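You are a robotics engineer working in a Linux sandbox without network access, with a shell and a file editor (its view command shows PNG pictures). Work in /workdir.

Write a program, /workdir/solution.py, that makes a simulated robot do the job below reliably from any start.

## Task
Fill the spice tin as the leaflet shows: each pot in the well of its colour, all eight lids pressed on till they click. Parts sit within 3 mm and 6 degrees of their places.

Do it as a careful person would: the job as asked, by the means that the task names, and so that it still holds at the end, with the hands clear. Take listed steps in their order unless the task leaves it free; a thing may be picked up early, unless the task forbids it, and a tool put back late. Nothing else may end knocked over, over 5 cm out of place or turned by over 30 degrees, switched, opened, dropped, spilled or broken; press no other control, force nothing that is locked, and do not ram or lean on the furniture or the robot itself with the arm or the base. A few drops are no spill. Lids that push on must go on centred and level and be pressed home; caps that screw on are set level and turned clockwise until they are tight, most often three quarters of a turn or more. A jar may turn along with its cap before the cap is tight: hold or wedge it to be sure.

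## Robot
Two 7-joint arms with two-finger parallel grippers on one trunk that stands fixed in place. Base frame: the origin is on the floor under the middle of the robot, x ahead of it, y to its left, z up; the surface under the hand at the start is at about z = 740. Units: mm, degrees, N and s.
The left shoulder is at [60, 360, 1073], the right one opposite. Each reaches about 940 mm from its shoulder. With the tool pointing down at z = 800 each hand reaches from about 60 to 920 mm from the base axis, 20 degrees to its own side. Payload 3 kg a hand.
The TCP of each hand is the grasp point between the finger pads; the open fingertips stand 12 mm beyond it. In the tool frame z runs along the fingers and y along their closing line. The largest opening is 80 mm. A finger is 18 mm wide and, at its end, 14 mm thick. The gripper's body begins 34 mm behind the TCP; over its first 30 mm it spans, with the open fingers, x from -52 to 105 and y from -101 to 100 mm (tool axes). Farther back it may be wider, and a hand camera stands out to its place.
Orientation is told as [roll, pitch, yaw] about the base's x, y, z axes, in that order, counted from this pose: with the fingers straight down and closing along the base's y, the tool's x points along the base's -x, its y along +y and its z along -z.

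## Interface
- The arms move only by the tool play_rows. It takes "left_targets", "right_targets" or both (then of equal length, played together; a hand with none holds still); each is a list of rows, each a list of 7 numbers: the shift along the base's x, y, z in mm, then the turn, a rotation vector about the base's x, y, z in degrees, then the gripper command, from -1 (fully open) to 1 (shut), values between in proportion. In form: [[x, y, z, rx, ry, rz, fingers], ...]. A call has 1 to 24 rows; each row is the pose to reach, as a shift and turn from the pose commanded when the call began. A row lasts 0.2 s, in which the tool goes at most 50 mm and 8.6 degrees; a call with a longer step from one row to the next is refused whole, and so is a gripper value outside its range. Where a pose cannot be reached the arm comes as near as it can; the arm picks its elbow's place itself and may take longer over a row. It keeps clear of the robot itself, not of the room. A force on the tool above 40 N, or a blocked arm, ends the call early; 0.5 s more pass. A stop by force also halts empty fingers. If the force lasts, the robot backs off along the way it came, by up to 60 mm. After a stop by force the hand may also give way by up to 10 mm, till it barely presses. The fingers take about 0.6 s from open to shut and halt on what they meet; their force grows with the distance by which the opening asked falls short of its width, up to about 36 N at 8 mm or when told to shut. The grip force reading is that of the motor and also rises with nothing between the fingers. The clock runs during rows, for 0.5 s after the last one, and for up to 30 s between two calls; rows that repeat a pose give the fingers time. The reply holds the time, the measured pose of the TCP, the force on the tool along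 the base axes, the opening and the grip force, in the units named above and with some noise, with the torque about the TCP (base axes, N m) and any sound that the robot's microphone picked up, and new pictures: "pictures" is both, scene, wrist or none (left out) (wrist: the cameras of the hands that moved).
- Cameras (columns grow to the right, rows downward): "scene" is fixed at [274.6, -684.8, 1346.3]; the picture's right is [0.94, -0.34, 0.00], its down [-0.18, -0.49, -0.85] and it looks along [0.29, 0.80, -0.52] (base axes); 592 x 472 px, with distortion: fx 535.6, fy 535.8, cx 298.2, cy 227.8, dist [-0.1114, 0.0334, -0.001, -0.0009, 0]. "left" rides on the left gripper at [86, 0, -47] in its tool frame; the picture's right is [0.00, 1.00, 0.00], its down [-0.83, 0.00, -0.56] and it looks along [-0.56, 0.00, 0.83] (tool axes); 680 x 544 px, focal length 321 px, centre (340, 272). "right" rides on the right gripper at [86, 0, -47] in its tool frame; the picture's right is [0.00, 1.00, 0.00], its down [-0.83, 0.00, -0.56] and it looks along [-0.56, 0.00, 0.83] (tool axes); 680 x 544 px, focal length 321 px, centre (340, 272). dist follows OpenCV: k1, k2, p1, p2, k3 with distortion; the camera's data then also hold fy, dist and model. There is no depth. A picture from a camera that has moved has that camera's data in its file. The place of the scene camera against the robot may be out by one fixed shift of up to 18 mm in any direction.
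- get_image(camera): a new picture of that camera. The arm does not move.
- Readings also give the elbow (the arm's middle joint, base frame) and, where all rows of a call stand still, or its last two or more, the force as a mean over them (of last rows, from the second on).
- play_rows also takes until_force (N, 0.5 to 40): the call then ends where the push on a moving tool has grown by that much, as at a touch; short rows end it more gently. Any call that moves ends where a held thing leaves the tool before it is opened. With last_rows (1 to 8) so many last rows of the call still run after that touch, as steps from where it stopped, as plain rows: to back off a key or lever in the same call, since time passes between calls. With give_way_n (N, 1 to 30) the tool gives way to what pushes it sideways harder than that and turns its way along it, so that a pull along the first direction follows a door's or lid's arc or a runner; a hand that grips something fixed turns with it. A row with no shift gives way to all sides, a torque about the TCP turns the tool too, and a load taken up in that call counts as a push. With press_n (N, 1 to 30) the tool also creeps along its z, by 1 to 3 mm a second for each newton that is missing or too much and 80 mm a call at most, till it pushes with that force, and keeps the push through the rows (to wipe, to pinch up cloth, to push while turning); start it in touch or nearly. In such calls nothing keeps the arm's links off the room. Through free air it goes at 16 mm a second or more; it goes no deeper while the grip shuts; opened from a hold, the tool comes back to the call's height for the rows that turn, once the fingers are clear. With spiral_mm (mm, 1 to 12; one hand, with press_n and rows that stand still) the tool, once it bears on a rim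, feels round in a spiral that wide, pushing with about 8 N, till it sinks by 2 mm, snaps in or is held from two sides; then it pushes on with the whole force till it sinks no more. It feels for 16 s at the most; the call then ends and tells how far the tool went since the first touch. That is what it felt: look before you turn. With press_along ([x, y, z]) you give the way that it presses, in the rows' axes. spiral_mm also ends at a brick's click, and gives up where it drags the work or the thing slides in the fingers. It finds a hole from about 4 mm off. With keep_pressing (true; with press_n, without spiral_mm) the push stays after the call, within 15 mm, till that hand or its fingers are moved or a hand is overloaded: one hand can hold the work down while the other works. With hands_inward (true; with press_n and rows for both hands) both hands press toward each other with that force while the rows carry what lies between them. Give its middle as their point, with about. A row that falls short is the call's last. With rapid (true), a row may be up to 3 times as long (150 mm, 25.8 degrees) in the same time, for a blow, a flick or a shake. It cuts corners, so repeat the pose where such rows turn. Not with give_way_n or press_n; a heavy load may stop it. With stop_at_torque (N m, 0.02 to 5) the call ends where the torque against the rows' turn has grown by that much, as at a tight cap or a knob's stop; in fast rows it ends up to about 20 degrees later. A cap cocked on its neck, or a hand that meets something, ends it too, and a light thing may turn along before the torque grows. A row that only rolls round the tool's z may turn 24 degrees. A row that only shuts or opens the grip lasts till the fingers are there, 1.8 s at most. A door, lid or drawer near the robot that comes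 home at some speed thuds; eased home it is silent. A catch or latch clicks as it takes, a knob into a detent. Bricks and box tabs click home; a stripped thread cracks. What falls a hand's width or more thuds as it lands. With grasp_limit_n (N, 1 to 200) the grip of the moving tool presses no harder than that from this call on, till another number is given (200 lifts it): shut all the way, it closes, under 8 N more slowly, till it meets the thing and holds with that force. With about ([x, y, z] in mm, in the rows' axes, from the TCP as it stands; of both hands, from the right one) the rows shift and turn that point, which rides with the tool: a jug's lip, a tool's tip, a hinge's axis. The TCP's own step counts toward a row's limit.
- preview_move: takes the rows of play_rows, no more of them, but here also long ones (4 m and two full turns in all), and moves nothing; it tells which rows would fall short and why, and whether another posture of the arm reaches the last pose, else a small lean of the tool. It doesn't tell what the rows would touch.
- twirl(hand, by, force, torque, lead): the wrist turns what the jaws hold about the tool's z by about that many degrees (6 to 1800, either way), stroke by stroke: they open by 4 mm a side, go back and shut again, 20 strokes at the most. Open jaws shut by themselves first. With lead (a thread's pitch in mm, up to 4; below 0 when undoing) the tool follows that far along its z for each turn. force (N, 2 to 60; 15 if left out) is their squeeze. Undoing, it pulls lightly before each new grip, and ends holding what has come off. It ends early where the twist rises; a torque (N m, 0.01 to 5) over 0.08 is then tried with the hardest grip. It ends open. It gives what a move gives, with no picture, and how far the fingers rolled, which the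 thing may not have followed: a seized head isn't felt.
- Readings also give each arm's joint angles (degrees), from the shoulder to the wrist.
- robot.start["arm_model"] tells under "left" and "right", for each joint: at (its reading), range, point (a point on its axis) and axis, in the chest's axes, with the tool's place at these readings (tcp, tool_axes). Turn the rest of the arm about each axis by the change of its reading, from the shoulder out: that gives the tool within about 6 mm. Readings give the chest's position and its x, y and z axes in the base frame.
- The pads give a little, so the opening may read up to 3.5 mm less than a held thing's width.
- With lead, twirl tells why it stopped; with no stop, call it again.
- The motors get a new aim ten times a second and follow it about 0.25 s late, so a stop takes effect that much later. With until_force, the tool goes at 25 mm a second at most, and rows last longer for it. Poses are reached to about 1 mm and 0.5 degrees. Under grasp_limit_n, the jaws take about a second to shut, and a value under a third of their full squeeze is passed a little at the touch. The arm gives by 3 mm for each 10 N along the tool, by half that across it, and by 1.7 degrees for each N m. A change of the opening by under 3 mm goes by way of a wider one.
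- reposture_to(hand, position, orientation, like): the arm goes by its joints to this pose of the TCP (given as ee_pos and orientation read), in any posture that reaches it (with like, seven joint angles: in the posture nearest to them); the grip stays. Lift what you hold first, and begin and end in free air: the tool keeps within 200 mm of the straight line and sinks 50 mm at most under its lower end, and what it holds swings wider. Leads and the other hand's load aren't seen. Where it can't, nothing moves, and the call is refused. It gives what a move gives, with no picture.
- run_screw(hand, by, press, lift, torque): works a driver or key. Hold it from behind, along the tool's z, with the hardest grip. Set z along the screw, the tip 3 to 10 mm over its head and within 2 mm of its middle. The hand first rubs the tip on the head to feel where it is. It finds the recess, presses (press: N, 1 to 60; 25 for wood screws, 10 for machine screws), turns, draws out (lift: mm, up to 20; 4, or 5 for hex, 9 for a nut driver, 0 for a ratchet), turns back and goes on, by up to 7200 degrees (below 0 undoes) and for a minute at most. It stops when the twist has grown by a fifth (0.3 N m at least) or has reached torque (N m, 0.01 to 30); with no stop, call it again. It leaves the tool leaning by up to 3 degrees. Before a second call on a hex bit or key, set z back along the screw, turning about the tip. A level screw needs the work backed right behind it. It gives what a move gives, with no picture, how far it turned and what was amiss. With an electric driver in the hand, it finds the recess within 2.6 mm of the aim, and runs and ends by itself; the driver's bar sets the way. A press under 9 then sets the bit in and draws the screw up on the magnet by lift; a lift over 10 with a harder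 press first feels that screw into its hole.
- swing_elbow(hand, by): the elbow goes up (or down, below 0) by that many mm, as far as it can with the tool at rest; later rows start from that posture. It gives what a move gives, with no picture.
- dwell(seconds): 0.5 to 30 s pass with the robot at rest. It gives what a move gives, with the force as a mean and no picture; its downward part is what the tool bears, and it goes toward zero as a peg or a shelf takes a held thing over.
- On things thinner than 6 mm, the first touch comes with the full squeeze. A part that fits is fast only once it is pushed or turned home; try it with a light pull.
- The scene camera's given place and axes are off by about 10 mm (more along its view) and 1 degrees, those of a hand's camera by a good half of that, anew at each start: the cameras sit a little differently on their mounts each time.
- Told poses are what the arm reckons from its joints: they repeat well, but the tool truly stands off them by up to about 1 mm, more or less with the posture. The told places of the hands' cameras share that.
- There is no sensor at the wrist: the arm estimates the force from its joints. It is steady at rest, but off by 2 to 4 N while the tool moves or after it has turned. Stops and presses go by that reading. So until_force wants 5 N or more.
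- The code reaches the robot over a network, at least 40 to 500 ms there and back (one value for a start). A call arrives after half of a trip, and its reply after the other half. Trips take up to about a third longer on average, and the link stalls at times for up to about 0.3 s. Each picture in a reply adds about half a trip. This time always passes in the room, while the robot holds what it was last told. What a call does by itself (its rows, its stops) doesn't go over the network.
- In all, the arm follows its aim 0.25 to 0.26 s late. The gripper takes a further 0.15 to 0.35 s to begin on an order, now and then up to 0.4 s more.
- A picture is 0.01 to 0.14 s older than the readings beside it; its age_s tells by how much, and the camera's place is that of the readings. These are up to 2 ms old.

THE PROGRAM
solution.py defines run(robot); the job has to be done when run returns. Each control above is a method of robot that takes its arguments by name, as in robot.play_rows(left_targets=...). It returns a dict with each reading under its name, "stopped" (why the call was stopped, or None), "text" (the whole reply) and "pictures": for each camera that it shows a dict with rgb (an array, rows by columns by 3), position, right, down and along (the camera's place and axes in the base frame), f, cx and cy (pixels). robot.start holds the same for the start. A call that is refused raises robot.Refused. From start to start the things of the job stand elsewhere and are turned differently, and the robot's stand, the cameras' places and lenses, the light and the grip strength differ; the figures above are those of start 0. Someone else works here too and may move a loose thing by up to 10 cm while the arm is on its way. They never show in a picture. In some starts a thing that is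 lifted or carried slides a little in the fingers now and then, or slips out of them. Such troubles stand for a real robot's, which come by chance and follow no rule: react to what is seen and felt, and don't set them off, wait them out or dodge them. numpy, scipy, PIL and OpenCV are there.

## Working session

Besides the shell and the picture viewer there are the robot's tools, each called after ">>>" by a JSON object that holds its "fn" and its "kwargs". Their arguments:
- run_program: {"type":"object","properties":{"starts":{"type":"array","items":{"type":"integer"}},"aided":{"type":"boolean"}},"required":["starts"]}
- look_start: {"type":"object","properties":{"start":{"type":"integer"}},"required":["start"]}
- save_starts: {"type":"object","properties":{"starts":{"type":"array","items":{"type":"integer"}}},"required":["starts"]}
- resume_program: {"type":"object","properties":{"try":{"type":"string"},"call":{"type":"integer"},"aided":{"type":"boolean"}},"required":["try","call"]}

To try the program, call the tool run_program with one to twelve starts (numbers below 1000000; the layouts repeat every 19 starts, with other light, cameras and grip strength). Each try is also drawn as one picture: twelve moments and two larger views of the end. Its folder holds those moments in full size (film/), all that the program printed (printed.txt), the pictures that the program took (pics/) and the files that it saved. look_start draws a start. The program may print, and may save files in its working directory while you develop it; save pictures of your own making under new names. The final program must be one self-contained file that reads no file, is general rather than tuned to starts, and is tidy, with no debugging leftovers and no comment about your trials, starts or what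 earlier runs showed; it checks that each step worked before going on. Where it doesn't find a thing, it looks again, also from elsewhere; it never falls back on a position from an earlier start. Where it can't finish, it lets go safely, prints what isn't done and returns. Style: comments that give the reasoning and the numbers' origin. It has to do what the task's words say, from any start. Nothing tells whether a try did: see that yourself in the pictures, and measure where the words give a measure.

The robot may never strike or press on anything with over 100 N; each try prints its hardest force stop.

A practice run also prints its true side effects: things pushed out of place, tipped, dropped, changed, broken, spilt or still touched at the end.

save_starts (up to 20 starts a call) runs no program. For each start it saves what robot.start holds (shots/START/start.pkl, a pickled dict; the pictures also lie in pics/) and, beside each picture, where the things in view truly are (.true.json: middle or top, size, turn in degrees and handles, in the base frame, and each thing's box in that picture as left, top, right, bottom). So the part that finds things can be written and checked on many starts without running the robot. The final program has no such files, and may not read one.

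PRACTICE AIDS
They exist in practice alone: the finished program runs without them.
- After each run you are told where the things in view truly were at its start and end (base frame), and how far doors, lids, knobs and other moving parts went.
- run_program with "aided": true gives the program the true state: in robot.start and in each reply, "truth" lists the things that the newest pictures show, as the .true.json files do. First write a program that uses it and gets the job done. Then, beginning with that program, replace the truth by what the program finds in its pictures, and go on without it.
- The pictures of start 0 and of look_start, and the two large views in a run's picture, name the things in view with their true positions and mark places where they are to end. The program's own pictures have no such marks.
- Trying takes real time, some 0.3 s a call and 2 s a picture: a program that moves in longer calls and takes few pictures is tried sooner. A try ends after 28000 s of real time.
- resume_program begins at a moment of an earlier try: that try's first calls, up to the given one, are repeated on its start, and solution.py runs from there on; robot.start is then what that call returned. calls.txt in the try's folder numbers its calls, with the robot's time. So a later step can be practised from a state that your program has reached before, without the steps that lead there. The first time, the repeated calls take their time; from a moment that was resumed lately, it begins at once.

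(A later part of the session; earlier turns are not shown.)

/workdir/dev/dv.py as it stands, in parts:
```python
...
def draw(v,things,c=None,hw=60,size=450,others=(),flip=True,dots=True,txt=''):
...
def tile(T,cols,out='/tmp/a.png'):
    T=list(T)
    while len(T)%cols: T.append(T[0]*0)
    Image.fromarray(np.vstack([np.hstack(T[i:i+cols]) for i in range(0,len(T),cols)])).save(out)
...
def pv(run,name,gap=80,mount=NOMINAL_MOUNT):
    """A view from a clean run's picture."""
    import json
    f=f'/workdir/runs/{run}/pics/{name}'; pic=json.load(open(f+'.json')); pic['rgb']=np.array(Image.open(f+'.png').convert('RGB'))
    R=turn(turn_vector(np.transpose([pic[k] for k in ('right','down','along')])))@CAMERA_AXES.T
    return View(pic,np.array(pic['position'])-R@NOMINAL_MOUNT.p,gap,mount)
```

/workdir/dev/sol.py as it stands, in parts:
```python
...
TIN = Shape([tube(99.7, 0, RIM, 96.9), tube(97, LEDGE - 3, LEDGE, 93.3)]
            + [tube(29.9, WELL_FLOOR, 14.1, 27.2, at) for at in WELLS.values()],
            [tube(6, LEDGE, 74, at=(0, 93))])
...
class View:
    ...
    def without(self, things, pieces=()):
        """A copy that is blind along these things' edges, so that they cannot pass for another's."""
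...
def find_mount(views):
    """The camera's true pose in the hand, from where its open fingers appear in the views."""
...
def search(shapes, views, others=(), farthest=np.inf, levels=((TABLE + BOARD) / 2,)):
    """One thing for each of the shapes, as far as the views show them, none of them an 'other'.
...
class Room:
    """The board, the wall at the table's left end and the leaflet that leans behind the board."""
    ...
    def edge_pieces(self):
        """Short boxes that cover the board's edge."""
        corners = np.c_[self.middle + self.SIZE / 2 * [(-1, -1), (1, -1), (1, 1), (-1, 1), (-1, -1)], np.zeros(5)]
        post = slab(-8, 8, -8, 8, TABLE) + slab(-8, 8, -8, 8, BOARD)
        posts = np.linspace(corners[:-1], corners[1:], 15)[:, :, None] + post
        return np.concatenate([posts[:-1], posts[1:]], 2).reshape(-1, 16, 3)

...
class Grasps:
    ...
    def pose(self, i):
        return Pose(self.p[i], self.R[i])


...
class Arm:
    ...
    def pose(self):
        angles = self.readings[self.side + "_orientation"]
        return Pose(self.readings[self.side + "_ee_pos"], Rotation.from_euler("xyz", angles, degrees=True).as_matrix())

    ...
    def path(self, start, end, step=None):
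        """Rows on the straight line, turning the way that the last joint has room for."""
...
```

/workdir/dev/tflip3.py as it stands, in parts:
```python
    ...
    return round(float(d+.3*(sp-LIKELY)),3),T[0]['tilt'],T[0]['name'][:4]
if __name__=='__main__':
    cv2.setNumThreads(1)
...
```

```bash
cd /workdir && cat src/e_arm.py; cat dev/dv.py; cat dev/t186.py; cat build.sh
```

```text
# -------------------------------------------------------------------------------- motion

TRAVEL_LEVEL = BOARD + RIM + 14         # hand and load stay above this on their way


class Setback(Exception):
    """A step did not work out; the job can go on after a fresh look."""


class Arm:
    def __init__(self, robot, side, readings):
        self.robot, self.side, self.readings = robot, side, readings    # both arms share the readings
        self.mount = NOMINAL_MOUNT
        self.opening = 80.0             # as commanded
        self.load = None                # the held thing, with its pose in the hand
        self.give = np.zeros(3)         # how far a press has left the hand behind its command
        self.wall = np.inf              # the y beyond which the hand must not go
        self.clicked = self.dropped = False     # what has happened with the present part

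    @property
    def pose(self):
        angles = self.readings[self.side + "_orientation"]
        return Pose(self.readings[self.side + "_ee_pos"], Rotation.from_euler("xyz", angles, degrees=True).as_matrix())

    @property
    def gap(self):
        return self.readings[self.side + "_finger_gap"]

    def call(self, control, **arguments):
        self.readings.update(getattr(self.robot, control)(**arguments))
        self.clicked |= "snap" in self.readings["text"]
        if self.load and (self.gap < 2 or "left the tool" in self.readings["text"]):
            self.load, self.dropped = None, True
            raise Setback("it slipped out of the fingers")

    def look(self):
        self.call("get_image", camera=self.side)
        return View(self.readings["pictures"][self.side], self.pose.p, self.gap, self.mount)

    def play(self, poses, **options):
        """One call of rows. They count from the measured pose, which also takes out any sag."""
        start, self.give = self.pose.shifted(self.give), np.zeros(3)
        rows = [[*map(float, np.r_[pose.p - start.p, turn_vector(pose.R @ start.R.T)]), 1 - self.opening / 40]
                for pose in poses]
        try:
            self.call("play_rows", **{self.side + "_targets": rows}, **options)
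        except self.robot.Refused as refusal:
            raise Setback(f"a move was refused ({refusal})") from refusal

    def set_opening(self, opening):
        self.opening = float(min(opening, 80))
        self.play([self.pose] * 2)

    def shut(self):
        """A limit above the full squeeze of 36 N takes nothing from the grip, but slows the jaws."""
        self.opening = 0.0
        self.play([self.pose] * 2, grasp_limit_n=60)

    def path(self, start, end, step=None):
        """Rows on the straight line, turning the way that the last joint has room for."""
        def angles(pose):
            yaw = heading(pose.p - SHOULDERS[self.side]) + SIDES[self.side] * wrist_turn(self.side, pose.yaw, pose.p)
            return np.r_[turn_vector(pose.R @ turn(-yaw * Z))[:2], yaw]
        first, last, step = angles(start), angles(end), step or (25 if self.load else 36)
        count = int(max(np.linalg.norm(end.p - start.p) / step, np.linalg.norm(last - first) / 7)) + 1
        return [Pose(p, turn(a * (1, 1, 0)) @ turn(a * Z))
                for p, a in zip(np.linspace(start.p, end.p, count + 1), np.linspace(first, last, count + 1))][1:]

    def move(self, pose):
        self.follow(self.path(self.pose, pose))

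    def follow(self, rows):
        """Through free air, where nothing should stop the arm."""
        for i in range(0, len(rows), 12):
            self.play(rows[i:i + 12] + rows[-1:] * (i + 12 >= len(rows)))
            if self.readings["stopped"]:
                raise Setback(f"the {self.side} arm was stopped ({self.readings['stopped']})")
            if len(rows) > 4:
                self.keep_elbow_up()
        if np.linalg.norm(self.pose.p - rows[-1].p) > 5:
            raise Setback(f"the {self.side} arm fell short")

    def keep_elbow_up(self):
        """Left to itself the elbow drifts sideways, where it could meet the wall."""
        shoulder = SHOULDERS[self.side]
        sideways = towards(heading(self.pose.apply(FLANGE * Z) - shoulder) + 90)
        if abs((self.readings[self.side + "_elbow"] - shoulder) @ sideways) > 55:
            with contextlib.suppress(self.robot.Refused):
                self.call("swing_elbow", hand=self.side, by=150)

    def over(self, pose):
        """The pose shifted, if need be, until the hand is off the wall and, with its load, above the tin."""
        (hand,) = hand_points(pose.R[None], pose.p[None], np.array([max(self.gap, self.opening)]))
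        low = hand[:, 2].min()
        if self.load:                   # it may have swung in the fingers, by up to 20 degrees
            low = min(low, pose.apply(self.load.points)[:, 2].min() - self.load.shape.radius / 3)
        return pose.shifted(max(TRAVEL_LEVEL - low, 0) * Z + min(self.wall - hand[:, 1].max(), 0) * Y)

    def travel(self, pose):
        """Straight up, then across to above the pose."""
        start = self.over(self.pose)
        self.follow(self.path(self.pose, start) + [self.over(row) for row in self.path(start, self.over(pose))])

    def feel_to(self, pose, force=8, step=5):
        """Go slowly toward the pose and stop at a touch; return how much of the way is left."""
        way = np.linalg.norm(pose.p - self.pose.p)
        self.play(self.path(self.pose, pose, max(step, way / 23)), until_force=force)
        rest = pose.p - self.pose.p
        ran_through = not self.readings["stopped"] and "out of reach" not in self.readings["text"]
        if ran_through and 1.5 < np.linalg.norm(rest) < 20:
            self.give = rest
        return np.linalg.norm(rest)

    def let_go(self):
        """Open just enough, rise, and return what was held, with its pose in the room."""
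        thing, self.load = self.load.at(self.pose @ self.load.pose), None
        self.set_opening(self.gap + NARROW)
        self.move(self.over(self.pose.shifted(75 * Z)))
        return thing

    @property
    def flipped(self):
        """Whether a steep lean has turned the forearm over, which the planner does not reckon with."""
        return abs(self.readings[self.side + "_joint angles"][4]) > 100

    def park(self):
        if np.linalg.norm(self.pose.p - PARKED[self.side]) > 10:
            self.travel(Pose(PARKED[self.side]))
        if self.flipped:
            with contextlib.suppress(self.robot.Refused):
                self.call("reposture_to", hand=self.side, position=PARKED[self.side].tolist(),
                          orientation=[0, 0, 0], like=[0, -45, 0, 160, 0, 60, 0])
import sys; sys.path.insert(0,'/workdir/dev')
from sol import *
import pickle
from PIL import Image
np.set_printoptions(suppress=True,linewidth=200,precision=2)
def raw(s,n): return pickle.load(open(f'/workdir/data/{s}/{n}.pkl','rb'))
def load(s,n,mount=NOMINAL_MOUNT):
    d=raw(s,n); v=View(d['pic'],d['pose'][0],d.get('gap',80),mount); v.truth=d['truth']; return v
def draw(v,things,c=None,hw=60,size=450,others=(),flip=True,dots=True,txt=''):
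    if c is None: uv=np.array([340,272.]); k=size/680
    else: uv=v.project(np.array(c,float)); k=size/2/(hw*v.focal/v.camera.local(c)[2])
    s=-k if flip else k
    M=np.array([[s,0,size/2-s*uv[0]],[0,s,size/2-s*uv[1]]])
    im=cv2.warpAffine(v.rgb,M,(size,size),flags=cv2.INTER_CUBIC); im=(255*(im/255.)**.75).astype(np.uint8)
    for j,t in enumerate(things if dots else []):
        P=outline(t,v,[o for o in others if o is not t])[0]
        if len(P):
          for q in v.project(t.pose.apply(P))@M[:,:2].T+M[:,2]:
            cv2.circle(im,(int(q[0]*4),int(q[1]*4)),4,[(255,0,0),(0,255,0),(0,255,255),(255,0,255),(255,255,0),(0,0,255)][j%6],-1,cv2.LINE_AA,2)
    if txt: cv2.putText(im,txt,(4,16),0,.5,(255,255,0))
    return im
def tile(T,cols,out='/tmp/a.png'):
    T=list(T)
    while len(T)%cols: T.append(T[0]*0)
    Image.fromarray(np.vstack([np.hstack(T[i:i+cols]) for i in range(0,len(T),cols)])).save(out)
def mload(s,n):
    return load(s,n,Pose(*pickle.load(open('/workdir/dev/mounts.pkl','rb'))[s,raw(s,n)['hand'][0]]))
SURVEY=[f's{h}{i}' for h in 'lr' for i in range(6)]+['hl','hr']
def truths(s):
    T={}
    for n in SURVEY+['t0','t1','t2']:
        for t in raw(s,n)['truth']: T[t['name'],round(t['centre'][0]/1),round(t['centre'][1]/1)]=t
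    U=[]
    for t in T.values():
        if not any(u['name']==t['name'] and apart(u['centre'],t['centre'])<5 for u in U): U.append(t)
    return U
SHAPES={'tin':TIN,'pot lid':POT_LID,'inner plate':PLATE,'big lid':BIG_LID,'purple measure':PURPLE,'steel measure':STEEL}
def mk(t): return Thing(t[0],SHAPES.get(t[0],POT),Pose(t[1],t[2]))
def rv(run,n):
    import glob
    d=pickle.load(open(f'/workdir/runs/{run}/v{n:03d}.pkl','rb')); pic=dict(d['pic']); pic['rgb']=cv2.imdecode(pic['rgb'],1)
    v=View(pic,d['tcp'],d['gap'],Pose(*d['mount'])); v.truth=d['truth']; v.n=n; v.run=run; v.side=d['side']
    v.load=mk(d['load']) if d['load'] else None; v.world=[mk(t) for t in d['world']]; v.done=d['done']
    v.held=v.load.at(v.hand@v.load.pose) if v.load else None
    return v
def job_at(run,n):
    """A Job with the recorded state of that picture, without a robot."""
    class R: start={}
    d=pickle.load(open(f'/workdir/runs/{run}/v{n:03d}.pkl','rb')); j=Job(R); W=[mk(t) for t in d['world']]
    j.tin=W.pop(0)
    for slot,done in zip(j.slots,d['done']):
        if done: slot.filled=bool(W.pop(0))
    j.loose=W; j.room=Room.__new__(Room); j.room.middle=d['room']; j.room.snags=[]; return j
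def surveyed(run):
    """The job with all parts known, as at the first pick."""
    for n in range(10,70):
        d=pickle.load(open(f'/workdir/runs/{run}/v{n:03d}.pkl','rb'))
        if len(d['world'])==18 and 'salt' not in [t[0] for t in d['world']]:
            j=job_at(run,n); p=np.array(d['tcp'])
            j.loose.append(Thing('salt',POT,upright((*p[:2],TABLE if j.room.off_board(p)>0 else BOARD)))); return j
LAYOUTS={9:'025_start142',10:'025_start143',11:'025_start144',12:'025_start145',13:'025_start146',14:'025_start147',15:'025_start148',16:'025_start149',17:'025_start150',18:'025_start151',0:'026_start152',1:'026_start153',2:'026_start154',3:'024_start136',4:'024_start137',5:'024_start138',6:'024_start139',7:'024_start140',8:'024_start141'}
def pv(run,name,gap=80,mount=NOMINAL_MOUNT):
    """A view from a clean run's picture."""
    import json
    f=f'/workdir/runs/{run}/pics/{name}'; pic=json.load(open(f+'.json')); pic['rgb']=np.array(Image.open(f+'.png').convert('RGB'))
    R=turn(turn_vector(np.transpose([pic[k] for k in ('right','down','along')])))@CAMERA_AXES.T
    return View(pic,np.array(pic['position'])-R@NOMINAL_MOUNT.p,gap,mount)
import sys; sys.path.insert(0,'/workdir/dev')
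from dv import *
r='032_start186'; import glob,os
N=sorted(os.path.basename(f)[:-4] for f in glob.glob(f'/workdir/runs/{r}/pics/0[01]*_left.png'))[1:4]
mount=find_mount([pv(r,n) for n in N])[0]
far,near=pv(r,'517_left',46,mount),pv(r,'519_left',46,mount)
t=search([STEEL],[far,near])[0]; print(t.pose.p,t.pose.yaw,support(t,[far,near]))
hand=near.hand.shifted(-32*Z); load=t.at(hand.inverse()@t.pose); print('load',load.pose.p,load.pose.yaw,load.pose.tilt)
T=[]
for n in ('525_left','527_left'):
    v=pv(r,n,26,mount); was=load.at(v.hand@load.pose); held=in_the_hand(load,v,[])
    d=was.pose.inverse()@held.pose; print(n,d.p,d.yaw,d.tilt,support(was,[v]),support(held,[v]))
    T+=[draw(v,[was],was.pose.p,40,380),draw(v,[held],was.pose.p,40,380)]
    load.pose=v.hand.inverse()@held.pose
tile(T,4)
#!/bin/sh
cd /workdir; cat src/[a-z]_*.py > dev/sol.py
if [ "$1" = final ]; then cp dev/sol.py solution.py; else cat dev/sol.py dev/debug_tail.py > solution.py; fi
if [ "$1" = resume ]; then shift; python3 dev/mkresume.py "$@" >> solution.py; cat dev/resume_tail.py >> solution.py; fi
python3 -m py_compile solution.py
```

```bash
cd /workdir && ls runs/034_start215 runs/035_start215 runs/036_start215 && head -c 1500 runs/034_start215/calls.txt && wc -l runs/034_start215/calls.txt && cat runs/034_start215/printed.txt; cat runs/034_start213/printed.txt; ls runs/034_start213/pics | grep png | awk -F_ '$1>540' | tr '\n' ' '
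```

```text
runs/034_start215:
calls.txt
film
film.png
pics
printed.txt
solution.py

runs/035_start215:
calls.txt
film
film.png
printed.txt
solution.py

runs/036_start215:
calls.txt
film
film.png
printed.txt
solution.py
1 3.1 s play_rows
2 4.3 s play_rows
3 5.4 s swing_elbow
4 6.6 s play_rows
5 8.2 s play_rows
6 8.5 s get_image
7 10.6 s play_rows
8 10.9 s get_image
9 13.0 s play_rows
10 13.3 s get_image
11 17.1 s play_rows
12 18.3 s play_rows
13 20.5 s play_rows
14 20.8 s get_image
15 23.4 s play_rows
16 23.7 s get_image
17 25.9 s play_rows
18 26.2 s get_image
19 29.0 s play_rows
20 29.3 s get_image
21 31.4 s play_rows
22 31.7 s get_image
23 35.1 s play_rows
24 36.4 s swing_elbow
25 39.6 s play_rows
26 41.4 s play_rows
27 41.6 s get_image
28 45.1 s play_rows
29 45.4 s get_image
30 48.2 s play_rows
31 48.5 s get_image
32 51.2 s play_rows
33 51.5 s get_image
34 53.4 s play_rows
35 53.6 s get_image
36 55.6 s play_rows
37 55.9 s get_image
38 58.5 s play_rows
39 58.8 s get_image
40 60.7 s play_rows
41 61.0 s get_image
42 62.9 s play_rows
43 63.2 s get_image
44 66.6 s play_rows
45 68.0 s swing_elbow
46 71.2 s play_rows
47 72.7 s play_rows
48 73.0 s get_image
49 75.1 s play_rows
50 75.4 s get_image
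51 77.9 s play_rows
52 78.2 s get_image
53 80.1 s play_rows
54 80.4 s get_image
55 101.5 s play_rows
56 103.0 s play_rows
57 104.5 s play_rows
58 107.8 s play_rows
59 108.1 s get_image
60 111.5 s play_rows
61 111.8 s get_image
62 115.2 s play_rows
63 117.2 s play_rows
64 120.7 s play_rows
65 121.9 s swing_elbow
66 122.2 s get_image
67 126.0 s play_rows
68 126.3 s get_image
69 127.9 s play_rows
70 131.5 s play_rows
71 133.1 s play_rows
72 134.7 s play_rows
73 136.3 s play_rows
74 136.6 s get_image
75 139.457 runs/034_start215/calls.txt
The tin is filled and shut.
curry leaf pot: it is not where it was
steel measure: it slipped out of the fingers
steel measure: it slipped out of the fingers
steel measure: it is not where it was
steel measure: it is not where it was
steel measure: the fingers missed it
steel measure: the fingers missed it
steel measure: the fingers missed it
The tin is filled and shut.
1003_left.png 1006_left.png 1009_left.png 1016_right.png 1019_right.png 1021_right.png 1026_right.png 1028_right.png 1040_left.png 1042_left.png 1050_right.png 1052_right.png 1056_right.png 1058_right.png 1063_right.png 1065_right.png 1072_right.png 542_left.png 544_left.png 549_left.png 552_left.png 555_left.png 560_left.png 564_left.png 566_left.png 572_left.png 583_right.png 585_right.png 597_left.png 599_left.png 601_left.png 603_right.png 605_left.png 607_left.png 609_left.png 613_left.png 616_left.png 623_right.png 626_right.png 633_left.png 635_left.png 640_left.png 642_left.png 644_left.png 646_right.png 648_left.png 650_left.png 652_left.png 660_right.png 668_right.png 672_right.png 675_right.png 681_left.png 686_left.png 690_left.png 694_left.png 699_left.png 702_left.png 708_right.png 713_right.png 717_right.png 719_right.png 722_right.png 725_right.png 733_left.png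 735_left.png 739_left.png 741_left.png 743_left.png 745_right.png 747_left.png 749_left.png 751_left.png 756_right.png 761_right.png 768_right.png 771_right.png 774_right.png 780_left.png 783_left.png 790_right.png 795_right.png 799_right.png 801_right.png 811_left.png 813_left.png 815_left.png 817_right.png 819_left.png 821_left.png 823_left.png 825_left.png 827_left.png 829_left.png 833_left.png 836_left.png 838_left.png 843_left.png 846_left.png 848_left.png 855_right.png 858_right.png 862_right.png 864_right.png 867_right.png 871_right.png 875_right.png 877_right.png 888_left.png 890_left.png 892_left.png 894_right.png 896_left.png 898_left.png 900_left.png 904_left.png 908_left.png 913_right.png 916_right.png 919_right.png 921_right.png 931_left.png 933_left.png 935_left.png 937_right.png 939_left.png 945_right.png 947_right.png 953_right.png 960_left.png 963_left.png 968_right.png 972_right.png 974_right.png 986_left.png 988_right.png 993_left.png 995_left.png 997_left.png 
```

```bash
cd /workdir && cat src/a_model.py | sed -n 90,245p; cat dev/debug_tail.py
```

```text
def upright(p, yaw=0.0):
    return Pose(p, turn(yaw * Z))


# ----------------------------------------------------------------------------- the parts
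# Sizes are measured by triangulation in calibrated hand-camera pictures. A part's origin is
# the middle of its foot (of the bowl's foot for a measure), with z up.

TABLE = 740.0
BOARD = TABLE + 12          # top of the grey board on which most parts lie


def tube(outer, bottom, top, inner=0.0, at=(0, 0)):
    return at[0], at[1], inner, outer, bottom, top


class Shape:
    """Tubes are solid and show edges, blocks are only solid, lines are only edges.

    The first tube is the part's body. If that is of glass, it hides nothing from below.
    """

    def __init__(self, tubes=(), blocks=(), lines=(), glass=False):
        self.glass = glass
        self.tubes, self.blocks = np.reshape(tubes, (-1, 6)), np.reshape(blocks, (-1, 6))
        self.solids = np.r_[self.tubes, self.blocks]
        points, tangents = [], []
        for x, y, inner, outer, bottom, top in tubes:
            for r, z in ((outer, top), (outer, bottom), (inner, top)):
                angles = np.linspace(0, 360, int(10 * np.sqrt(r)), endpoint=False)
                points.append((x, y, z) + r * towards(angles))
                tangents.append(towards(angles + 90))
        for a, b in np.reshape(lines, (-1, 2, 3)):
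            count = max(3, int(np.linalg.norm(b - a) / 2))
            points.append(np.linspace(a, b, count + 2)[1:-1])
            tangents.append(np.tile(unit(b - a), (count, 1)))
        self.points, self.tangents = np.vstack(points), np.vstack(tangents)
        self.radius = np.hypot(*self.points[:, :2].T).max()
        self.height = self.points[:, 2].max()
        self.round = not self.solids[:, :2].any()
        self.large = self.radius > 90

    def edges(self, eye):
        """Edge points and their directions, with the flanks that the tubes show to this eye."""
        tall = self.tubes[self.tubes[:, 5] - self.tubes[:, 4] > 9]
        centre, radius = tall[:, :2], tall[:, 3:4]
        sight = eye[:2] - centre
        cosine = np.minimum(radius / np.linalg.norm(sight, axis=1, keepdims=True), 1)
        foot = centre + radius * cosine * unit(sight)
        side = radius * np.sqrt(1 - cosine ** 2) * unit(sight)[:, ::-1] * (1, -1)
        flanks = [np.c_[foot + sign * side, tall[:, 4] * (1 - k) + tall[:, 5] * k][cosine[:, 0] < 0.8]
                  for sign in (-1, 1) for k in (0.2, 0.4, 0.6, 0.8)]
        flanks = np.vstack(flanks)
        return np.r_[self.points, flanks], np.r_[self.tangents, np.tile(Z, (len(flanks), 1))]

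    def hides(self, points, eye):
        """Which of the points lie behind one of the solids, seen from the eye."""
        x, y, inner, outer, bottom, top = self.solids[int(self.glass and eye[2] < 0):].T[:, :, None]
        skin = 0.3                                  # a solid must not hide its own edges
        dx, dy, dz = (eye - points).T + 1e-6
        px, py = points[:, 0] - x, points[:, 1] - y
        ends = np.sort([(bottom + skin - points[:, 2]) / dz, (top - skin - points[:, 2]) / dz], 0)
        ends = np.clip(ends, 0, 1)
        nearest = np.clip(-(px * dx + py * dy) / (dx * dx + dy * dy), *ends)
        closest = np.hypot(px + nearest * dx, py + nearest * dy)
        farthest = np.hypot(px + ends * dx, py + ends * dy).max(0)
        return ((ends[1] > ends[0]) & (closest < outer - skin) & (farthest > inner + skin)).any(0)


def measure_shape(radius, floor, height):
    """A tapered bowl with a flat handle that ends in a foot 88 from the bowl's middle along x."""
    sides = -5.35, 5.35
    return Shape([tube(radius, height - 0.1, height, radius - 1.45), tube(floor, 0, 1.5)],
                 [tube(radius - 0.5, 2, height, radius - 1.45)]
                 + [tube(5, height - 2.5, height, at=(x, 0)) for x in np.linspace(radius + 4, 83, 13)],
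                 [[(radius, y, height), (88, y, height)] for y in sides]
                 + [[(88, y, 0), (88, y, height)] for y in sides] + [[(88, y, height) for y in sides]])


# The wells' places, as on the leaflet; the tin's key points along its y.
WELLS = {"salt": np.zeros(3)}
WELLS.update({name: 64 * towards(angle) for name, angle in (
    ("chilli", 0), ("turmeric", 60), ("mustard", 120), ("curry leaf", 180), ("dal", 240), ("cumin", 300))})
WELL_FLOOR, LEDGE, BIG_LID_SEAT, RIM = 4.0, 62.0, 67.0, 76.0       # above the tin's foot
LID_SEAT, PLATE_TOP = 32.0, 3.6                                     # above a pot's, the plate's
PURPLE_RING, STEEL_RING = (-36, 42), (-36, -42)

TIN = Shape([tube(99.7, 0, RIM, 96.9), tube(97, LEDGE - 3, LEDGE, 93.3)]
            + [tube(29.9, WELL_FLOOR, 14.1, 27.2, at) for at in WELLS.values()],
            [tube(6, LEDGE, 74, at=(0, 93))])
TIN_WALL = Shape(TIN.tubes[:1])
POT = Shape([tube(24.7, 1.6, 37.9, 23.2), tube(23.2, 30, 35.3), tube(23, 0, 5)], [tube(24.7, 1.6, 35)])
SPICE_SURFACE = Shape(lines=[23.2 * towards(angle + np.array([-8, 8])) + 35.3 * Z for angle in range(0, 360, 12)])
POT_LID = Shape([tube(27.5, 0.4, 8.5), tube(6.8, 9, 20.6), tube(8.5, 20.6, 22.9), tube(7.1, 21, 24.1)], glass=True)
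PLATE = Shape([tube(95.8, 0, PLATE_TOP), tube(8.6, PLATE_TOP, 16), tube(11, 16, 20.5),
               tube(23.6, PLATE_TOP, 7.8, 20.8, PURPLE_RING), tube(18.1, PLATE_TOP, 7.7, 15.4, STEEL_RING)]
              + [tube(2.5, PLATE_TOP, 16.5, at=(38, y + side)) for y in (-42, 42) for side in (-9.2, 9.2)],
              lines=[((x, 86, PLATE_TOP), (x, 95, PLATE_TOP)) for x in (-6, 6)])
PURPLE, STEEL = measure_shape(20, 14.7, 14.9), measure_shape(14.1, 9.8, 11.1)
BIG_LID = Shape([tube(102.4, 0, 12.3), tube(93.8, 12.3, 19.5), tube(90.8, 17, 22.2),
                 tube(11.9, 22.2, 39), tube(15, 39, 45)])


class Thing:
    def __init__(self, name, shape, pose):
        self.name, self.shape, self.pose = name, shape, pose

    def at(self, pose):
        twin = copy.copy(self)
        twin.pose = pose
        return twin

    @property
    def middle(self):
        return self.pose.apply(self.shape.height / 2 * Z)

    @property
    def points(self):
        return self.pose.apply(self.shape.points)

    @property
    def fallen(self):
        return self.pose.tilt > 50


def distance_to(thing, points, girth=0.0):
    """How far points (or level discs) are from the thing; what is under a standing one counts as inside."""
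    x, y, inner, outer, bottom, top = thing.shape.solids.T[:, :, None]
    px, py, pz = thing.pose.local(points).T
    radial = np.hypot(px - x, py - y)
    sideways = np.maximum(radial - outer, inner - radial) - girth
    return np.maximum(np.maximum(sideways, pz - top), (bottom if thing.fallen else -12) - pz).min(0)


# ------------------------------------------------------------------------------ the hand
# Hand poses use the frame in which the orientation readings are zero: z runs from the
# fingertips up to the wrist, y along the closing line, and the camera stands out along -x.

FINGERTIP = 12.0


def slab(x0, x1, y0, y1, z):
    return [(x0, y0, z), (x1, y0, z), (x1, y1, z), (x0, y1, z)]


def finger_pieces(gap, hollow=False):
    """Each piece is the hull of a lower and an upper rectangle.

    Above the pad a finger bends outward. The camera looks through that hollow; the planner
    counts it as solid, to be safe.
    """
    inside = (8, 16, 13) if hollow else (0, 5, 0)
    finger = np.array([slab(-9, 9, 0, 14, -FINGERTIP) + slab(-9, 9, 0, 15.5, 6),
                       slab(-9, 9, inside[0], 15.5, 6) + slab(-10.5, 10.5, inside[1], 26.5, 21),
                       slab(-10.5, 10.5, inside[1], 26.5, 21) + slab(-10.5, 10.5, inside[2], 26.5, 34)]) + gap / 2 * Y
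    return np.r_[finger, finger * (1, -1, 1)]


# ---- DEV ONLY ----
import pickle as _pk, time as _time, traceback as _tb
np.set_printoptions(suppress=True, precision=1, linewidth=250)
_LOG = []; _N = [0]; _TRUTH = [None]; _R = [None]
def log(*a):
    with open('log.txt', 'a') as f: print(f"[{_R[0]['time_s'] if _R[0] else 0:.0f}]", *a, file=f)
_MID = {TIN: (0,0,38), PLATE: (0,0,10.3), BIG_LID: (0,0,23.5), POT: (0,0,19), POT_LID: (0,0,12), PURPLE: (34,0,7.4), STEEL: (37,0,5.4)}
def _err(th):
    if not _TRUTH[0]: return ''
    c = th.pose.apply(_MID[th.shape]); key = {TIN:'spice tin',PLATE:'plate',BIG_LID:'big round',POT:' pot',POT_LID:'pot lid',PURPLE:'purple',STEEL:'steel'}[th.shape]
    T = [t for t in _TRUTH[0] if key in t['name'] and np.linalg.norm(c - t['centre']) < 30]
    if not T: return 'err -'
    t = min(T, key=lambda t: np.linalg.norm(c - t['centre']))
    return f"err {c - t['centre']} tilt {th.pose.tilt:.1f}/{t['tilt']}" + ('' if th.shape.round else f" dyaw {wrap(th.pose.yaw - t['yaw']):.1f}")
def _P(p): return f"{p.p} y{p.yaw:.1f} t{p.tilt:.1f}"
def _look(self):
    self.call('get_image', camera=self.side); reply = self.readings; _TRUTH[0] = reply.get('truth'); _N[0] += 1
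    v = View(reply["pictures"][self.side], self.pose.p, self.gap, self.mount); v.n = _N[0]
    pic = dict(reply["pictures"][self.side]); pic['rgb'] = cv2.imencode('.jpg', pic['rgb'], [1, 97, cv2.IMWRITE_JPEG_SAMPLING_FACTOR, cv2.IMWRITE_JPEG_SAMPLING_FACTOR_444])[1]
    J = _JOB[0]; S = lambda t: (t.name, t.pose.p, t.pose.R)
    _pk.dump(dict(pic=pic, tcp=self.pose.p, gap=self.gap, mount=(self.mount.p, self.mount.R), truth=_TRUTH[0], side=self.side,
                  load=S(self.load) if self.load else None, world=[S(t) for t in J.others()] if J.tin else [], room=J.room and J.room.middle, done=[bool(s.filled) for s in J.slots]), open(f'v{_N[0]:03d}.pkl', 'wb'))
    return v
Arm.look = _look
_JOB = [None]
def _wrap(cls, name, before=None, after=None):
    if not hasattr(cls, name): return
    f = getattr(cls, name)
    def g(self, *a, **k):
        if before: before(self, *a, **k)
        try: r = f(self, *a, **k)
        except Setback as e:
            if not hasattr(e, 'told'): e.told = 1; log('!! SETBACK in', name, str(e)[:150])
            raise
        if after: after(self, r, *a, **k)
        return r
    setattr(cls, name, g)
def _init(self, r, *a): _JOB[0] = self; _R[0] = self.arms['left'].readings
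_wrap(Job, '__init__', after=_init)
def _played(self, r, poses, **k):
    R = self.readings
    extra = [l[:110].replace('the force on the tool changed by as much as was asked; the commanded pose now li', 'FORCE') for l in R['text'].split('\n') if not l.startswith(('left_','right_','chest','time_s','left joints','right joints'))]
    if R['left_elbow'][1] > 470 and R['left_ee_pos'][1] < 500: log('!! elbow', R['left_elbow'])
    extra = [e for e in extra if not e.startswith(('stops so', 'hardest'))]
    if extra: log('    play', self.side[0], k, 'left', poses[-1].p - self.pose.p, 'F', R[self.side + '_force'], 'gap', self.gap, extra)
_wrap(Arm, 'play', after=_played)
_wrap(Job, 'recover', before=lambda s, slot: log('!! RECOVER', slot.label, _P(s.arm.pose), s.arm.gap, [l[:150] for l in _R[0]['text'].split('\n') if l.startswith(('heard', 'stopped'))]))
_QUIET = [0]
_wrap(Job, 'room_for', before=lambda *a: _QUIET.append(1), after=lambda *a: _QUIET.pop())
_wrap(Job, 'plan', after=lambda s, r, th, slot: _QUIET[-1] or log('PLAN', slot.label, _P(th.pose), f'cost {r[0]:.1f}', r[1], 'lean', GRASPS[th.shape].lean[r[2]], 'w', GRASPS[th.shape].width[r[2]], 'via ' + _P(r[3]) if r[3] else ''))
_wrap(Job, 'recheck', after=lambda s, r, th, views: log('  recheck', [v.n for v in views], r, f'{support(th, views, s.others(th)):.2f}', _P(th.pose), _err(th)))
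_G = [None]; _simplest = simplest
def simplest(g, views, others=()):
    _G[0] = g, [_support(x, views, others) for x in g]; return _simplest(g, views, others)
def _cl(s, r):
    view, h = r; arm = s.arm; log('  load', view.n, ' '.join(f'{x:.2f}' for x in _G[0][1]), arm.load.pose.p, 'axis', np.degrees(arm.load.pose.R[:2, 2]), 'gap', arm.gap, _err(h))
_wrap(Job, 'check_load', after=_cl)
_wrap(Job, 'pick', after=lambda s, r, th, G, g, *a: log('  picked', *a, s.arm.load.pose.p, np.degrees(s.arm.load.pose.R[:2, 2]), s.arm.gap, np.int32(_R[0][s.arm.side + '_joint angles'])))
_SUP = [0]; _support = support
def support(*a, **k):
    _SUP[0] = _support(*a, **k); return _SUP[0]
_wrap(Job, 'track_tin', after=lambda s, r, views, *a: log('  tin', [v.n for v in views][-3:], r, f'{_SUP[0]:.2f}', _P(s.tin.pose), _err(s.tin)))
_wrap(Job, 'scan', after=lambda s, r, *a: r and log('STOCK', r[0].n, r[-1].n, {}))
_wrap(Job, 'name_new_pots', after=lambda s, r, old, views: log('  new', [(t.name, _P(t.pose)) for t in s.loose if t not in old and (old or t.pose.tilt > .1)], 'missing', [x.label for x in s.missing()]))
_identify = identify
def identify(suspect, views, others, dropped):
    r = _identify(suspect, views, others, dropped)
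    log('!! IDENT', [v.n for v in nearest_views(views, suspect.middle, others)], _P(suspect.pose), f'{_SUP[0]:.2f}', *((_P(r.pose), _err(r)) if r else [None]))
    _pk.dump(([k for k in ('POT', 'POT_LID', 'PURPLE', 'STEEL') if globals()[k] is suspect.shape][0], suspect.pose.p, suspect.pose.R, [v.n for v in views], r and (r.pose.p, r.pose.R)), open(f'id{views[-1].n:03d}.pkl', 'wb'))
    return r
_gone = is_gone
def is_gone(thing, views, others):
    r = _gone(thing, views, others)
    if r: log('!! GONE', thing.name, _P(thing.pose), f'{_SUP[0]:.2f}')
    return r
_Q = lambda s: np.int32(_R[0][s.arm.side + '_joint angles'])
_wrap(Job, 'stand_up', before=lambda s, th: log('!! STAND UP', th.name, _P(th.pose)))
_wrap(Job, 'lower_to', after=lambda s, r, pose: log('  lowered', _P(pose), 'hand', s.arm.side, _P(s.arm.pose), _Q(s), _R[0][s.arm.side + '_elbow']))
_wrap(Job, 'find_missing', before=lambda s, *a, **k: log('!! FIND', [x.label for x in s.missing()], a))
def _pa(s, r, slot, views):
    log('  sits', slot.label, [x.n for x in views], *((r.middle - s.part_in(slot).middle, f'tilt {r.pose.tilt:.1f}', np.round(_G[0][1], 2).tolist(), _err(r)) if r else [None]))
_wrap(Job, 'part_at', after=_pa)
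_wrap(Job, 'slide_tin', before=lambda s, by: log('SLIDE', by))
_run = run
def run(robot):
    t = _time.process_time()
    try: _run(robot)
    except BaseException: log(_tb.format_exc()); print(_tb.format_exc()[-300:])
    log('END', [s.label for s in _JOB[0].slots if not s.filled], f'cpu {_time.process_time() - t:.0f} pics {_N[0]}')
```

```bash
cd /workdir && cat src/b_vision.py
```

```text
# -------------------------------------------------------------------------------- vision

CAMERA_AXES = turn(-34.2 * Y) @ np.array([Y, X, -Z]).T      # right, down, along in the hand
NOMINAL_MOUNT = Pose((-86, 0, 47), CAMERA_AXES)


def sample(image, pixels):
    pixels = np.asarray(pixels, np.float32)
    grid = pixels.reshape(-1, pixels.shape[-2], 2)
    values = cv2.remap(image, grid, None, cv2.INTER_LINEAR, borderMode=cv2.BORDER_REPLICATE)
    return values.reshape(pixels.shape[:-1] + image.shape[2:])


def edge_field(image):
    """Cosine and sine of twice the gradient's angle, fading where there is only grain.

    Faint edges (glass) thus count as much as strong ones, and clutter averages to zero.
    """
    gx, gy = (cv2.Sobel(image, cv2.CV_32F, *order) / 8 for order in ((1, 0), (0, 1)))
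    xx, yy, xy = (cv2.transform(a * b, np.ones((1, 3))) for a, b in ((gx, gx), (gy, gy), (gx, gy)))
    return np.dstack([xx - yy, 2 * xy]) / (xx + yy + 8)[..., None]


class View:
    """One hand-camera picture with the place from which it was taken."""

    def __init__(self, picture, tcp, gap, mount):
        self.rgb = picture["rgb"]
        self.image = cv2.GaussianBlur(self.rgb.astype(np.float32), (0, 0), 0.6)
        self.field = edge_field(self.image)
        self.focal = picture["f"]
        self.centre = np.array([picture["cx"], picture["cy"]]) - 0.5
        # The picture's axes are told more finely than the hand's orientation.
        axes = turn(turn_vector(np.transpose([picture[key] for key in ("right", "down", "along")])))
        self.hand, self.gap = Pose(tcp, axes @ CAMERA_AXES.T), gap
        self.set_mount(mount)

    def set_mount(self, mount):
        self.camera = self.hand @ mount
        self.free = np.zeros(self.rgb.shape[:2], np.uint8)
        self.free[1:-1, 1:-1] = 1
        palm = np.array(slab(-20, 20, -101, 101, 34) + slab(-20, 20, -101, 101, 50))
        self.blank(self.hand.apply([*finger_pieces(self.gap, hollow=True), palm]))
        self.free = cv2.erode(self.free, np.ones((7, 7)))

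    def blank(self, pieces):
        """Disregard what lies within the outlines of these sets of points."""
        for piece in pieces:
            cv2.fillConvexPoly(self.free, cv2.convexHull(np.int32(self.project(piece))), 0)

    def project(self, points):
        q = self.camera.local(points)
        return q[..., :2] / np.maximum(q[..., 2:], 1) * self.focal + self.centre

    def shows(self, points, others=()):
        """Which points are in the picture, clear of the fingers and of the other things."""
        seen = sample(self.free, self.project(points)) > 0
        for other in others:
            if seen.any():
                seen[seen] = ~other.shape.hides(other.pose.local(points[seen]), other.pose.local(self.camera.p))
        return seen

    def without(self, things, pieces=()):
        """A copy that is blind along these things' edges, so that they cannot pass for another's."""
        twin = copy.copy(self)
        twin.free = self.free.copy()
        twin.blank(piece for piece in pieces if self.camera.local(piece)[:, 2].min() > 20)
        for thing in things:
            points, tangents = outline(thing, self, things)
            strokes = self.project(thing.pose.apply(points[:, None] + tangents[:, None] * [[-2.5], [2.5]]))
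            cv2.polylines(twin.free, list(np.int32(strokes.round())), False, 0, 2)
        return twin

    def blurred(self, sigma):
        """A copy whose edges are felt from this many pixels away, with the wood's grain taken out."""
        twin, free = copy.copy(self), np.float32(self.free)[..., None]
        grain = cv2.blur(self.field * free, (51, 51)) / (cv2.blur(free, (51, 51))[..., None] + 0.01)
        twin.field = cv2.GaussianBlur((self.field - grain) * free, (0, 0), sigma)
        return twin

    def normals(self, points, tangents):
        """The direction across each edge in the picture."""
        return unit(self.project(points + 0.1 * tangents) - self.project(points))[..., ::-1] * (1, -1)

    def edginess(self, points, tangents, shifts=0):
        """From 1 where the picture has an edge along the tangent to -1 where it runs across."""
        nx, ny = np.moveaxis(self.normals(points, tangents), -1, 0)
        field = sample(self.field, self.project(points + shifts))
        return field[..., 0] * (nx * nx - ny * ny) + field[..., 1] * 2 * nx * ny

    def nearest_edges(self, pixels, normals, width):
        """Signed distance along each normal to a strong edge near by, and how sure that is."""
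        steps = np.arange(-width - 1, width + 1.1, 0.5)
        profile = sample(self.image, pixels[:, None] + normals[:, None] * steps[:, None])
        slope = np.linalg.norm(profile[:, 2:] - profile[:, :-2], axis=2)
        before, here, after, steps = slope[:, :-2], slope[:, 1:-1], slope[:, 2:], steps[2:-2]
        sure = ((here >= before) & (here > after)) * here ** 2 / (here ** 2 + 36)
        best = np.arange(len(pixels)), np.argmax(sure * here ** 0.3 / (1 + (steps / width) ** 2), 1)
        bend = np.minimum(before - 2 * here + after, -1e-3)[best]
        return steps[best[1]] + 0.25 * (before - after)[best] / bend, sure[best]

    def from_above(self, corner, size, z, step=1.0):
        """The picture laid flat on the level z (rows along x), and where it is valid."""
        K = np.array([[self.focal, 0, self.centre[0]], [0, self.focal, self.centre[1]], Z])
        H = K @ self.camera.R.T @ np.c_[step * Y, step * X, (*corner, z) - self.camera.p]
        flat = [cv2.warpPerspective(image, H, (size[1], size[0]), flags=cv2.WARP_INVERSE_MAP | 1)
                for image in (self.image, self.free)]
        depth = H[2, 0] * np.arange(size[1]) + H[2, 1] * np.arange(size[0])[:, None] + H[2, 2]
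        return flat[0], (flat[1] > 0) & (depth > 0)


def outline(thing, view, others=()):
    """The thing's edge points and tangents that this view shows, in the thing's frame."""
    points, tangents = thing.shape.edges(thing.pose.local(view.camera.p))
    seen = view.shows(thing.pose.apply(points), [thing, *others])
    return points[seen], tangents[seen]


def support(thing, views, others=(), doubt=30):
    """How well the pictures bear out the thing's outline: about 0.7 if true, 0 by chance.

    Doubt is a number of points counted as blank, so that a few lucky ones prove nothing.
    """
    total, count = 0.0, doubt
    for view in views:
        points, tangents = outline(thing, view, others)
        if len(points):
            total += view.edginess(thing.pose.apply(points), tangents @ thing.pose.R.T).sum()
            count += len(points)
    return total / count


def grid(*ranges):
    return np.array(list(itertools.product(*ranges)), float)


def best_shift(thing, shifts, views, others=()):
    """The thing moved by that one of many small shifts with which it fits the views best."""
    total = np.zeros(len(shifts))
    for view in views:
        points, tangents = outline(thing, view, others)
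        if len(points):
            total += view.edginess(thing.pose.apply(points), tangents @ thing.pose.R.T, shifts[:, None]).sum(1)
    return thing.at(thing.pose.shifted(shifts[total.argmax()]))


def best_turn(thing, attitudes, views, others=()):
    """The thing in that one of many attitudes in which it fits the views best."""
    total, R = np.zeros(len(attitudes)), np.swapaxes(attitudes, 1, 2)
    for view in views:
        points, tangents = outline(thing, view, others)
        if len(points):
            total += view.edginess(points @ R + thing.pose.p, tangents @ R).sum(1)
    return thing.at(Pose(thing.pose.p, attitudes[total.argmax()]))


# How far a fit may be expected to move a thing: mm along, then degrees about x, y and z.
FLAT = (10, 10, 0, 0, 0, 10)
FREE = (10, 10, 10, 15, 15, 15)


def fit(thing, views, others=(), freedom=FREE, widths=(4, 3, 2, 1.5, 1.5), axes=np.eye(3)):
    """The thing moved so that its outline lies on the pictures' edges (robust Gauss-Newton).

    Edges are sought within each of the widths (pixels) in turn; freedom counts in the axes.
    """
    scale = np.kron(np.eye(2), axes) * np.r_[freedom[:3], np.radians(freedom[3:])]
    moved = np.zeros(6)
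    for width in widths:
        pivot = thing.middle
        rows = []
        for view in views:
            points, tangents = outline(thing, view, others)
            if not len(points):
                continue
            points = thing.pose.apply(points)
            pixels, normals = view.project(points), view.normals(points, tangents @ thing.pose.R.T)
            q = view.camera.local(points)
            # Pixels that an edge moves along its normal for each mm that its point moves.
            gain = np.c_[normals, -(normals * q[:, :2]).sum(1) / q[:, 2]] * view.focal / q[:, 2:]
            gain = gain @ view.camera.R.T
            rows.append(np.c_[np.c_[gain, np.cross(points - pivot, gain)] @ scale,
                              np.transpose(view.nearest_edges(pixels, normals, width))])
        if not rows:
            break
        rows = np.vstack(rows)
        J, miss, sure, step = rows[:, :6], rows[:, 6], rows[:, 7], np.zeros(6)
        for _ in range(6):
            weighted = J.T * sure / (1 + ((miss - J @ step) / (0.35 * width)) ** 2)
            step = np.linalg.solve(weighted @ J + np.eye(6), weighted @ miss - moved)
        moved += step
        shift, spin = np.split(scale @ step, 2)
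        thing = thing.at(Pose(pivot + shift, turn(np.degrees(spin))) @ thing.pose.shifted(-pivot))
    return thing


# Edges of a wide-open finger (pad, its border with the metal, the metal's outline), measured
# with a camera whose mount was known from a bundle adjustment.
FINGER_EDGES = np.array([
    [(-6.0, 1.0, -11.9), (-6.0, 8.5, -11.9)], [(-8.68, 9.39, -11.6), (-9.03, 9.34, 5.6)],
    [(-8.0, 8.0, 5.8), (8.0, 8.0, 5.8)], [(8.75, 1.0, 5.34), (8.75, 7.6, 5.34)],
    [(-8.77, 14.17, -11.0), (-8.78, 14.48, 5.0)], [(-9.03, 16.27, 6.82), (-10.21, 24.22, 20.55)],
    [(9.03, 8.72, 7.12), (9.9, 15.17, 18.35)]]) + 40 * Y
OPEN_FINGERS = Shape(lines=np.r_[FINGER_EDGES, FINGER_EDGES * (1, -1, 1)])


def find_mount(views):
    """The camera's true pose in the hand, from where its open fingers appear in the views."""
    fixed = [copy.copy(view) for view in views]
    for view in fixed:
        view.camera, view.free = NOMINAL_MOUNT, np.pad(np.ones_like(view.free)[4:-4, 4:-4], 4)
    # A mount is off by some 3 mm across the view and 5 mm along it: search four times as far.
    across, along = np.arange(-13, 13, 0.8), np.arange(-21, 21, 1.5)
    fingers = best_shift(Thing("fingers", OPEN_FINGERS, Pose()), grid(across, across, along) @ CAMERA_AXES.T, fixed[:3])
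    fingers = fit(fingers, fixed, freedom=(3, 3, 3, 1, 1, 1), widths=(5, 4, 3, 2, 1.5, 1.5))
    return fingers.pose.inverse() @ NOMINAL_MOUNT, support(fingers, fixed)
```

```bash
cd /workdir && cat > dev/t213.py <<'E'
import sys; sys.path.insert(0,'/workdir/dev')
from dv import *
import glob,os
r='034_start213'
ALL=sorted((os.path.basename(f)[:-4] for f in glob.glob(f'/workdir/runs/{r}/pics/*.png')),key=lambda n:int(n.split('_')[0]))
ALL=[n for n in ALL if int(n.split('_')[0])>0]
M={}; first=[]
for s in ('left','right'):
    N=[n for n in ALL if n.endswith(s)][:3]
    M[s]=find_mount([pv(r,n) for n in N])[0]; first+=[pv(r,n,80,M[s]) for n in N]
def V(k,gap=80):
    n=[n for n in ALL if int(n.split('_')[0])==k][0]; v=pv(r,n,gap,M[n.split('_')[1]]); v.n=k; return v
tin=search([TIN],first)[0]; room=Room(first,tin)
if __name__=='__main__':
    print(tin.pose.p,room.middle,room.middle-room.SIZE/2)
    T=[]
    for k in (613,616,623,626,699,702,708,713,717,719,722,725):
        v=V(k); print(k,v.hand.p,v.hand.yaw)
        w=v.without([],room.edge_pieces()); w.rgb=v.rgb.copy(); w.rgb[w.free==0]=w.rgb[w.free==0]//2+np.uint8([60,0,0])
        T.append(draw(w,[],None,size=400,txt=str(k)))
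    tile(T,4)
E
python3 dev/t213.py
```

```text
[678.36 140.65 752.  ] [654.5 129. ] [ 487. -296.]
613 [481.52  -0.25 854.75] -90.21096698993497
616 [441.02 -40.53 855.13] -0.004015233790651339
623 [480.67 -79.77 854.35] 89.54313151413943
626 [521.61 -40.35 854.27] 179.8470386917232
699 [480.78  37.16 854.62] -90.10383006766216
702 [440.92  -1.34 854.98] -0.15704989234926295
708 [482.26 -42.51 854.46] 89.69637174591684
713 [522.27  -1.87 853.86] -179.94408141456537
717 [462.56 -59.41 854.55] -60.0977595840601
719 [442.52 -94.82 853.72] -0.19236001505975706
722 [ 482.19 -135.26  854.46] 89.61411998577447
725 [521.82 -94.77 854.34] 179.87265278310446
```

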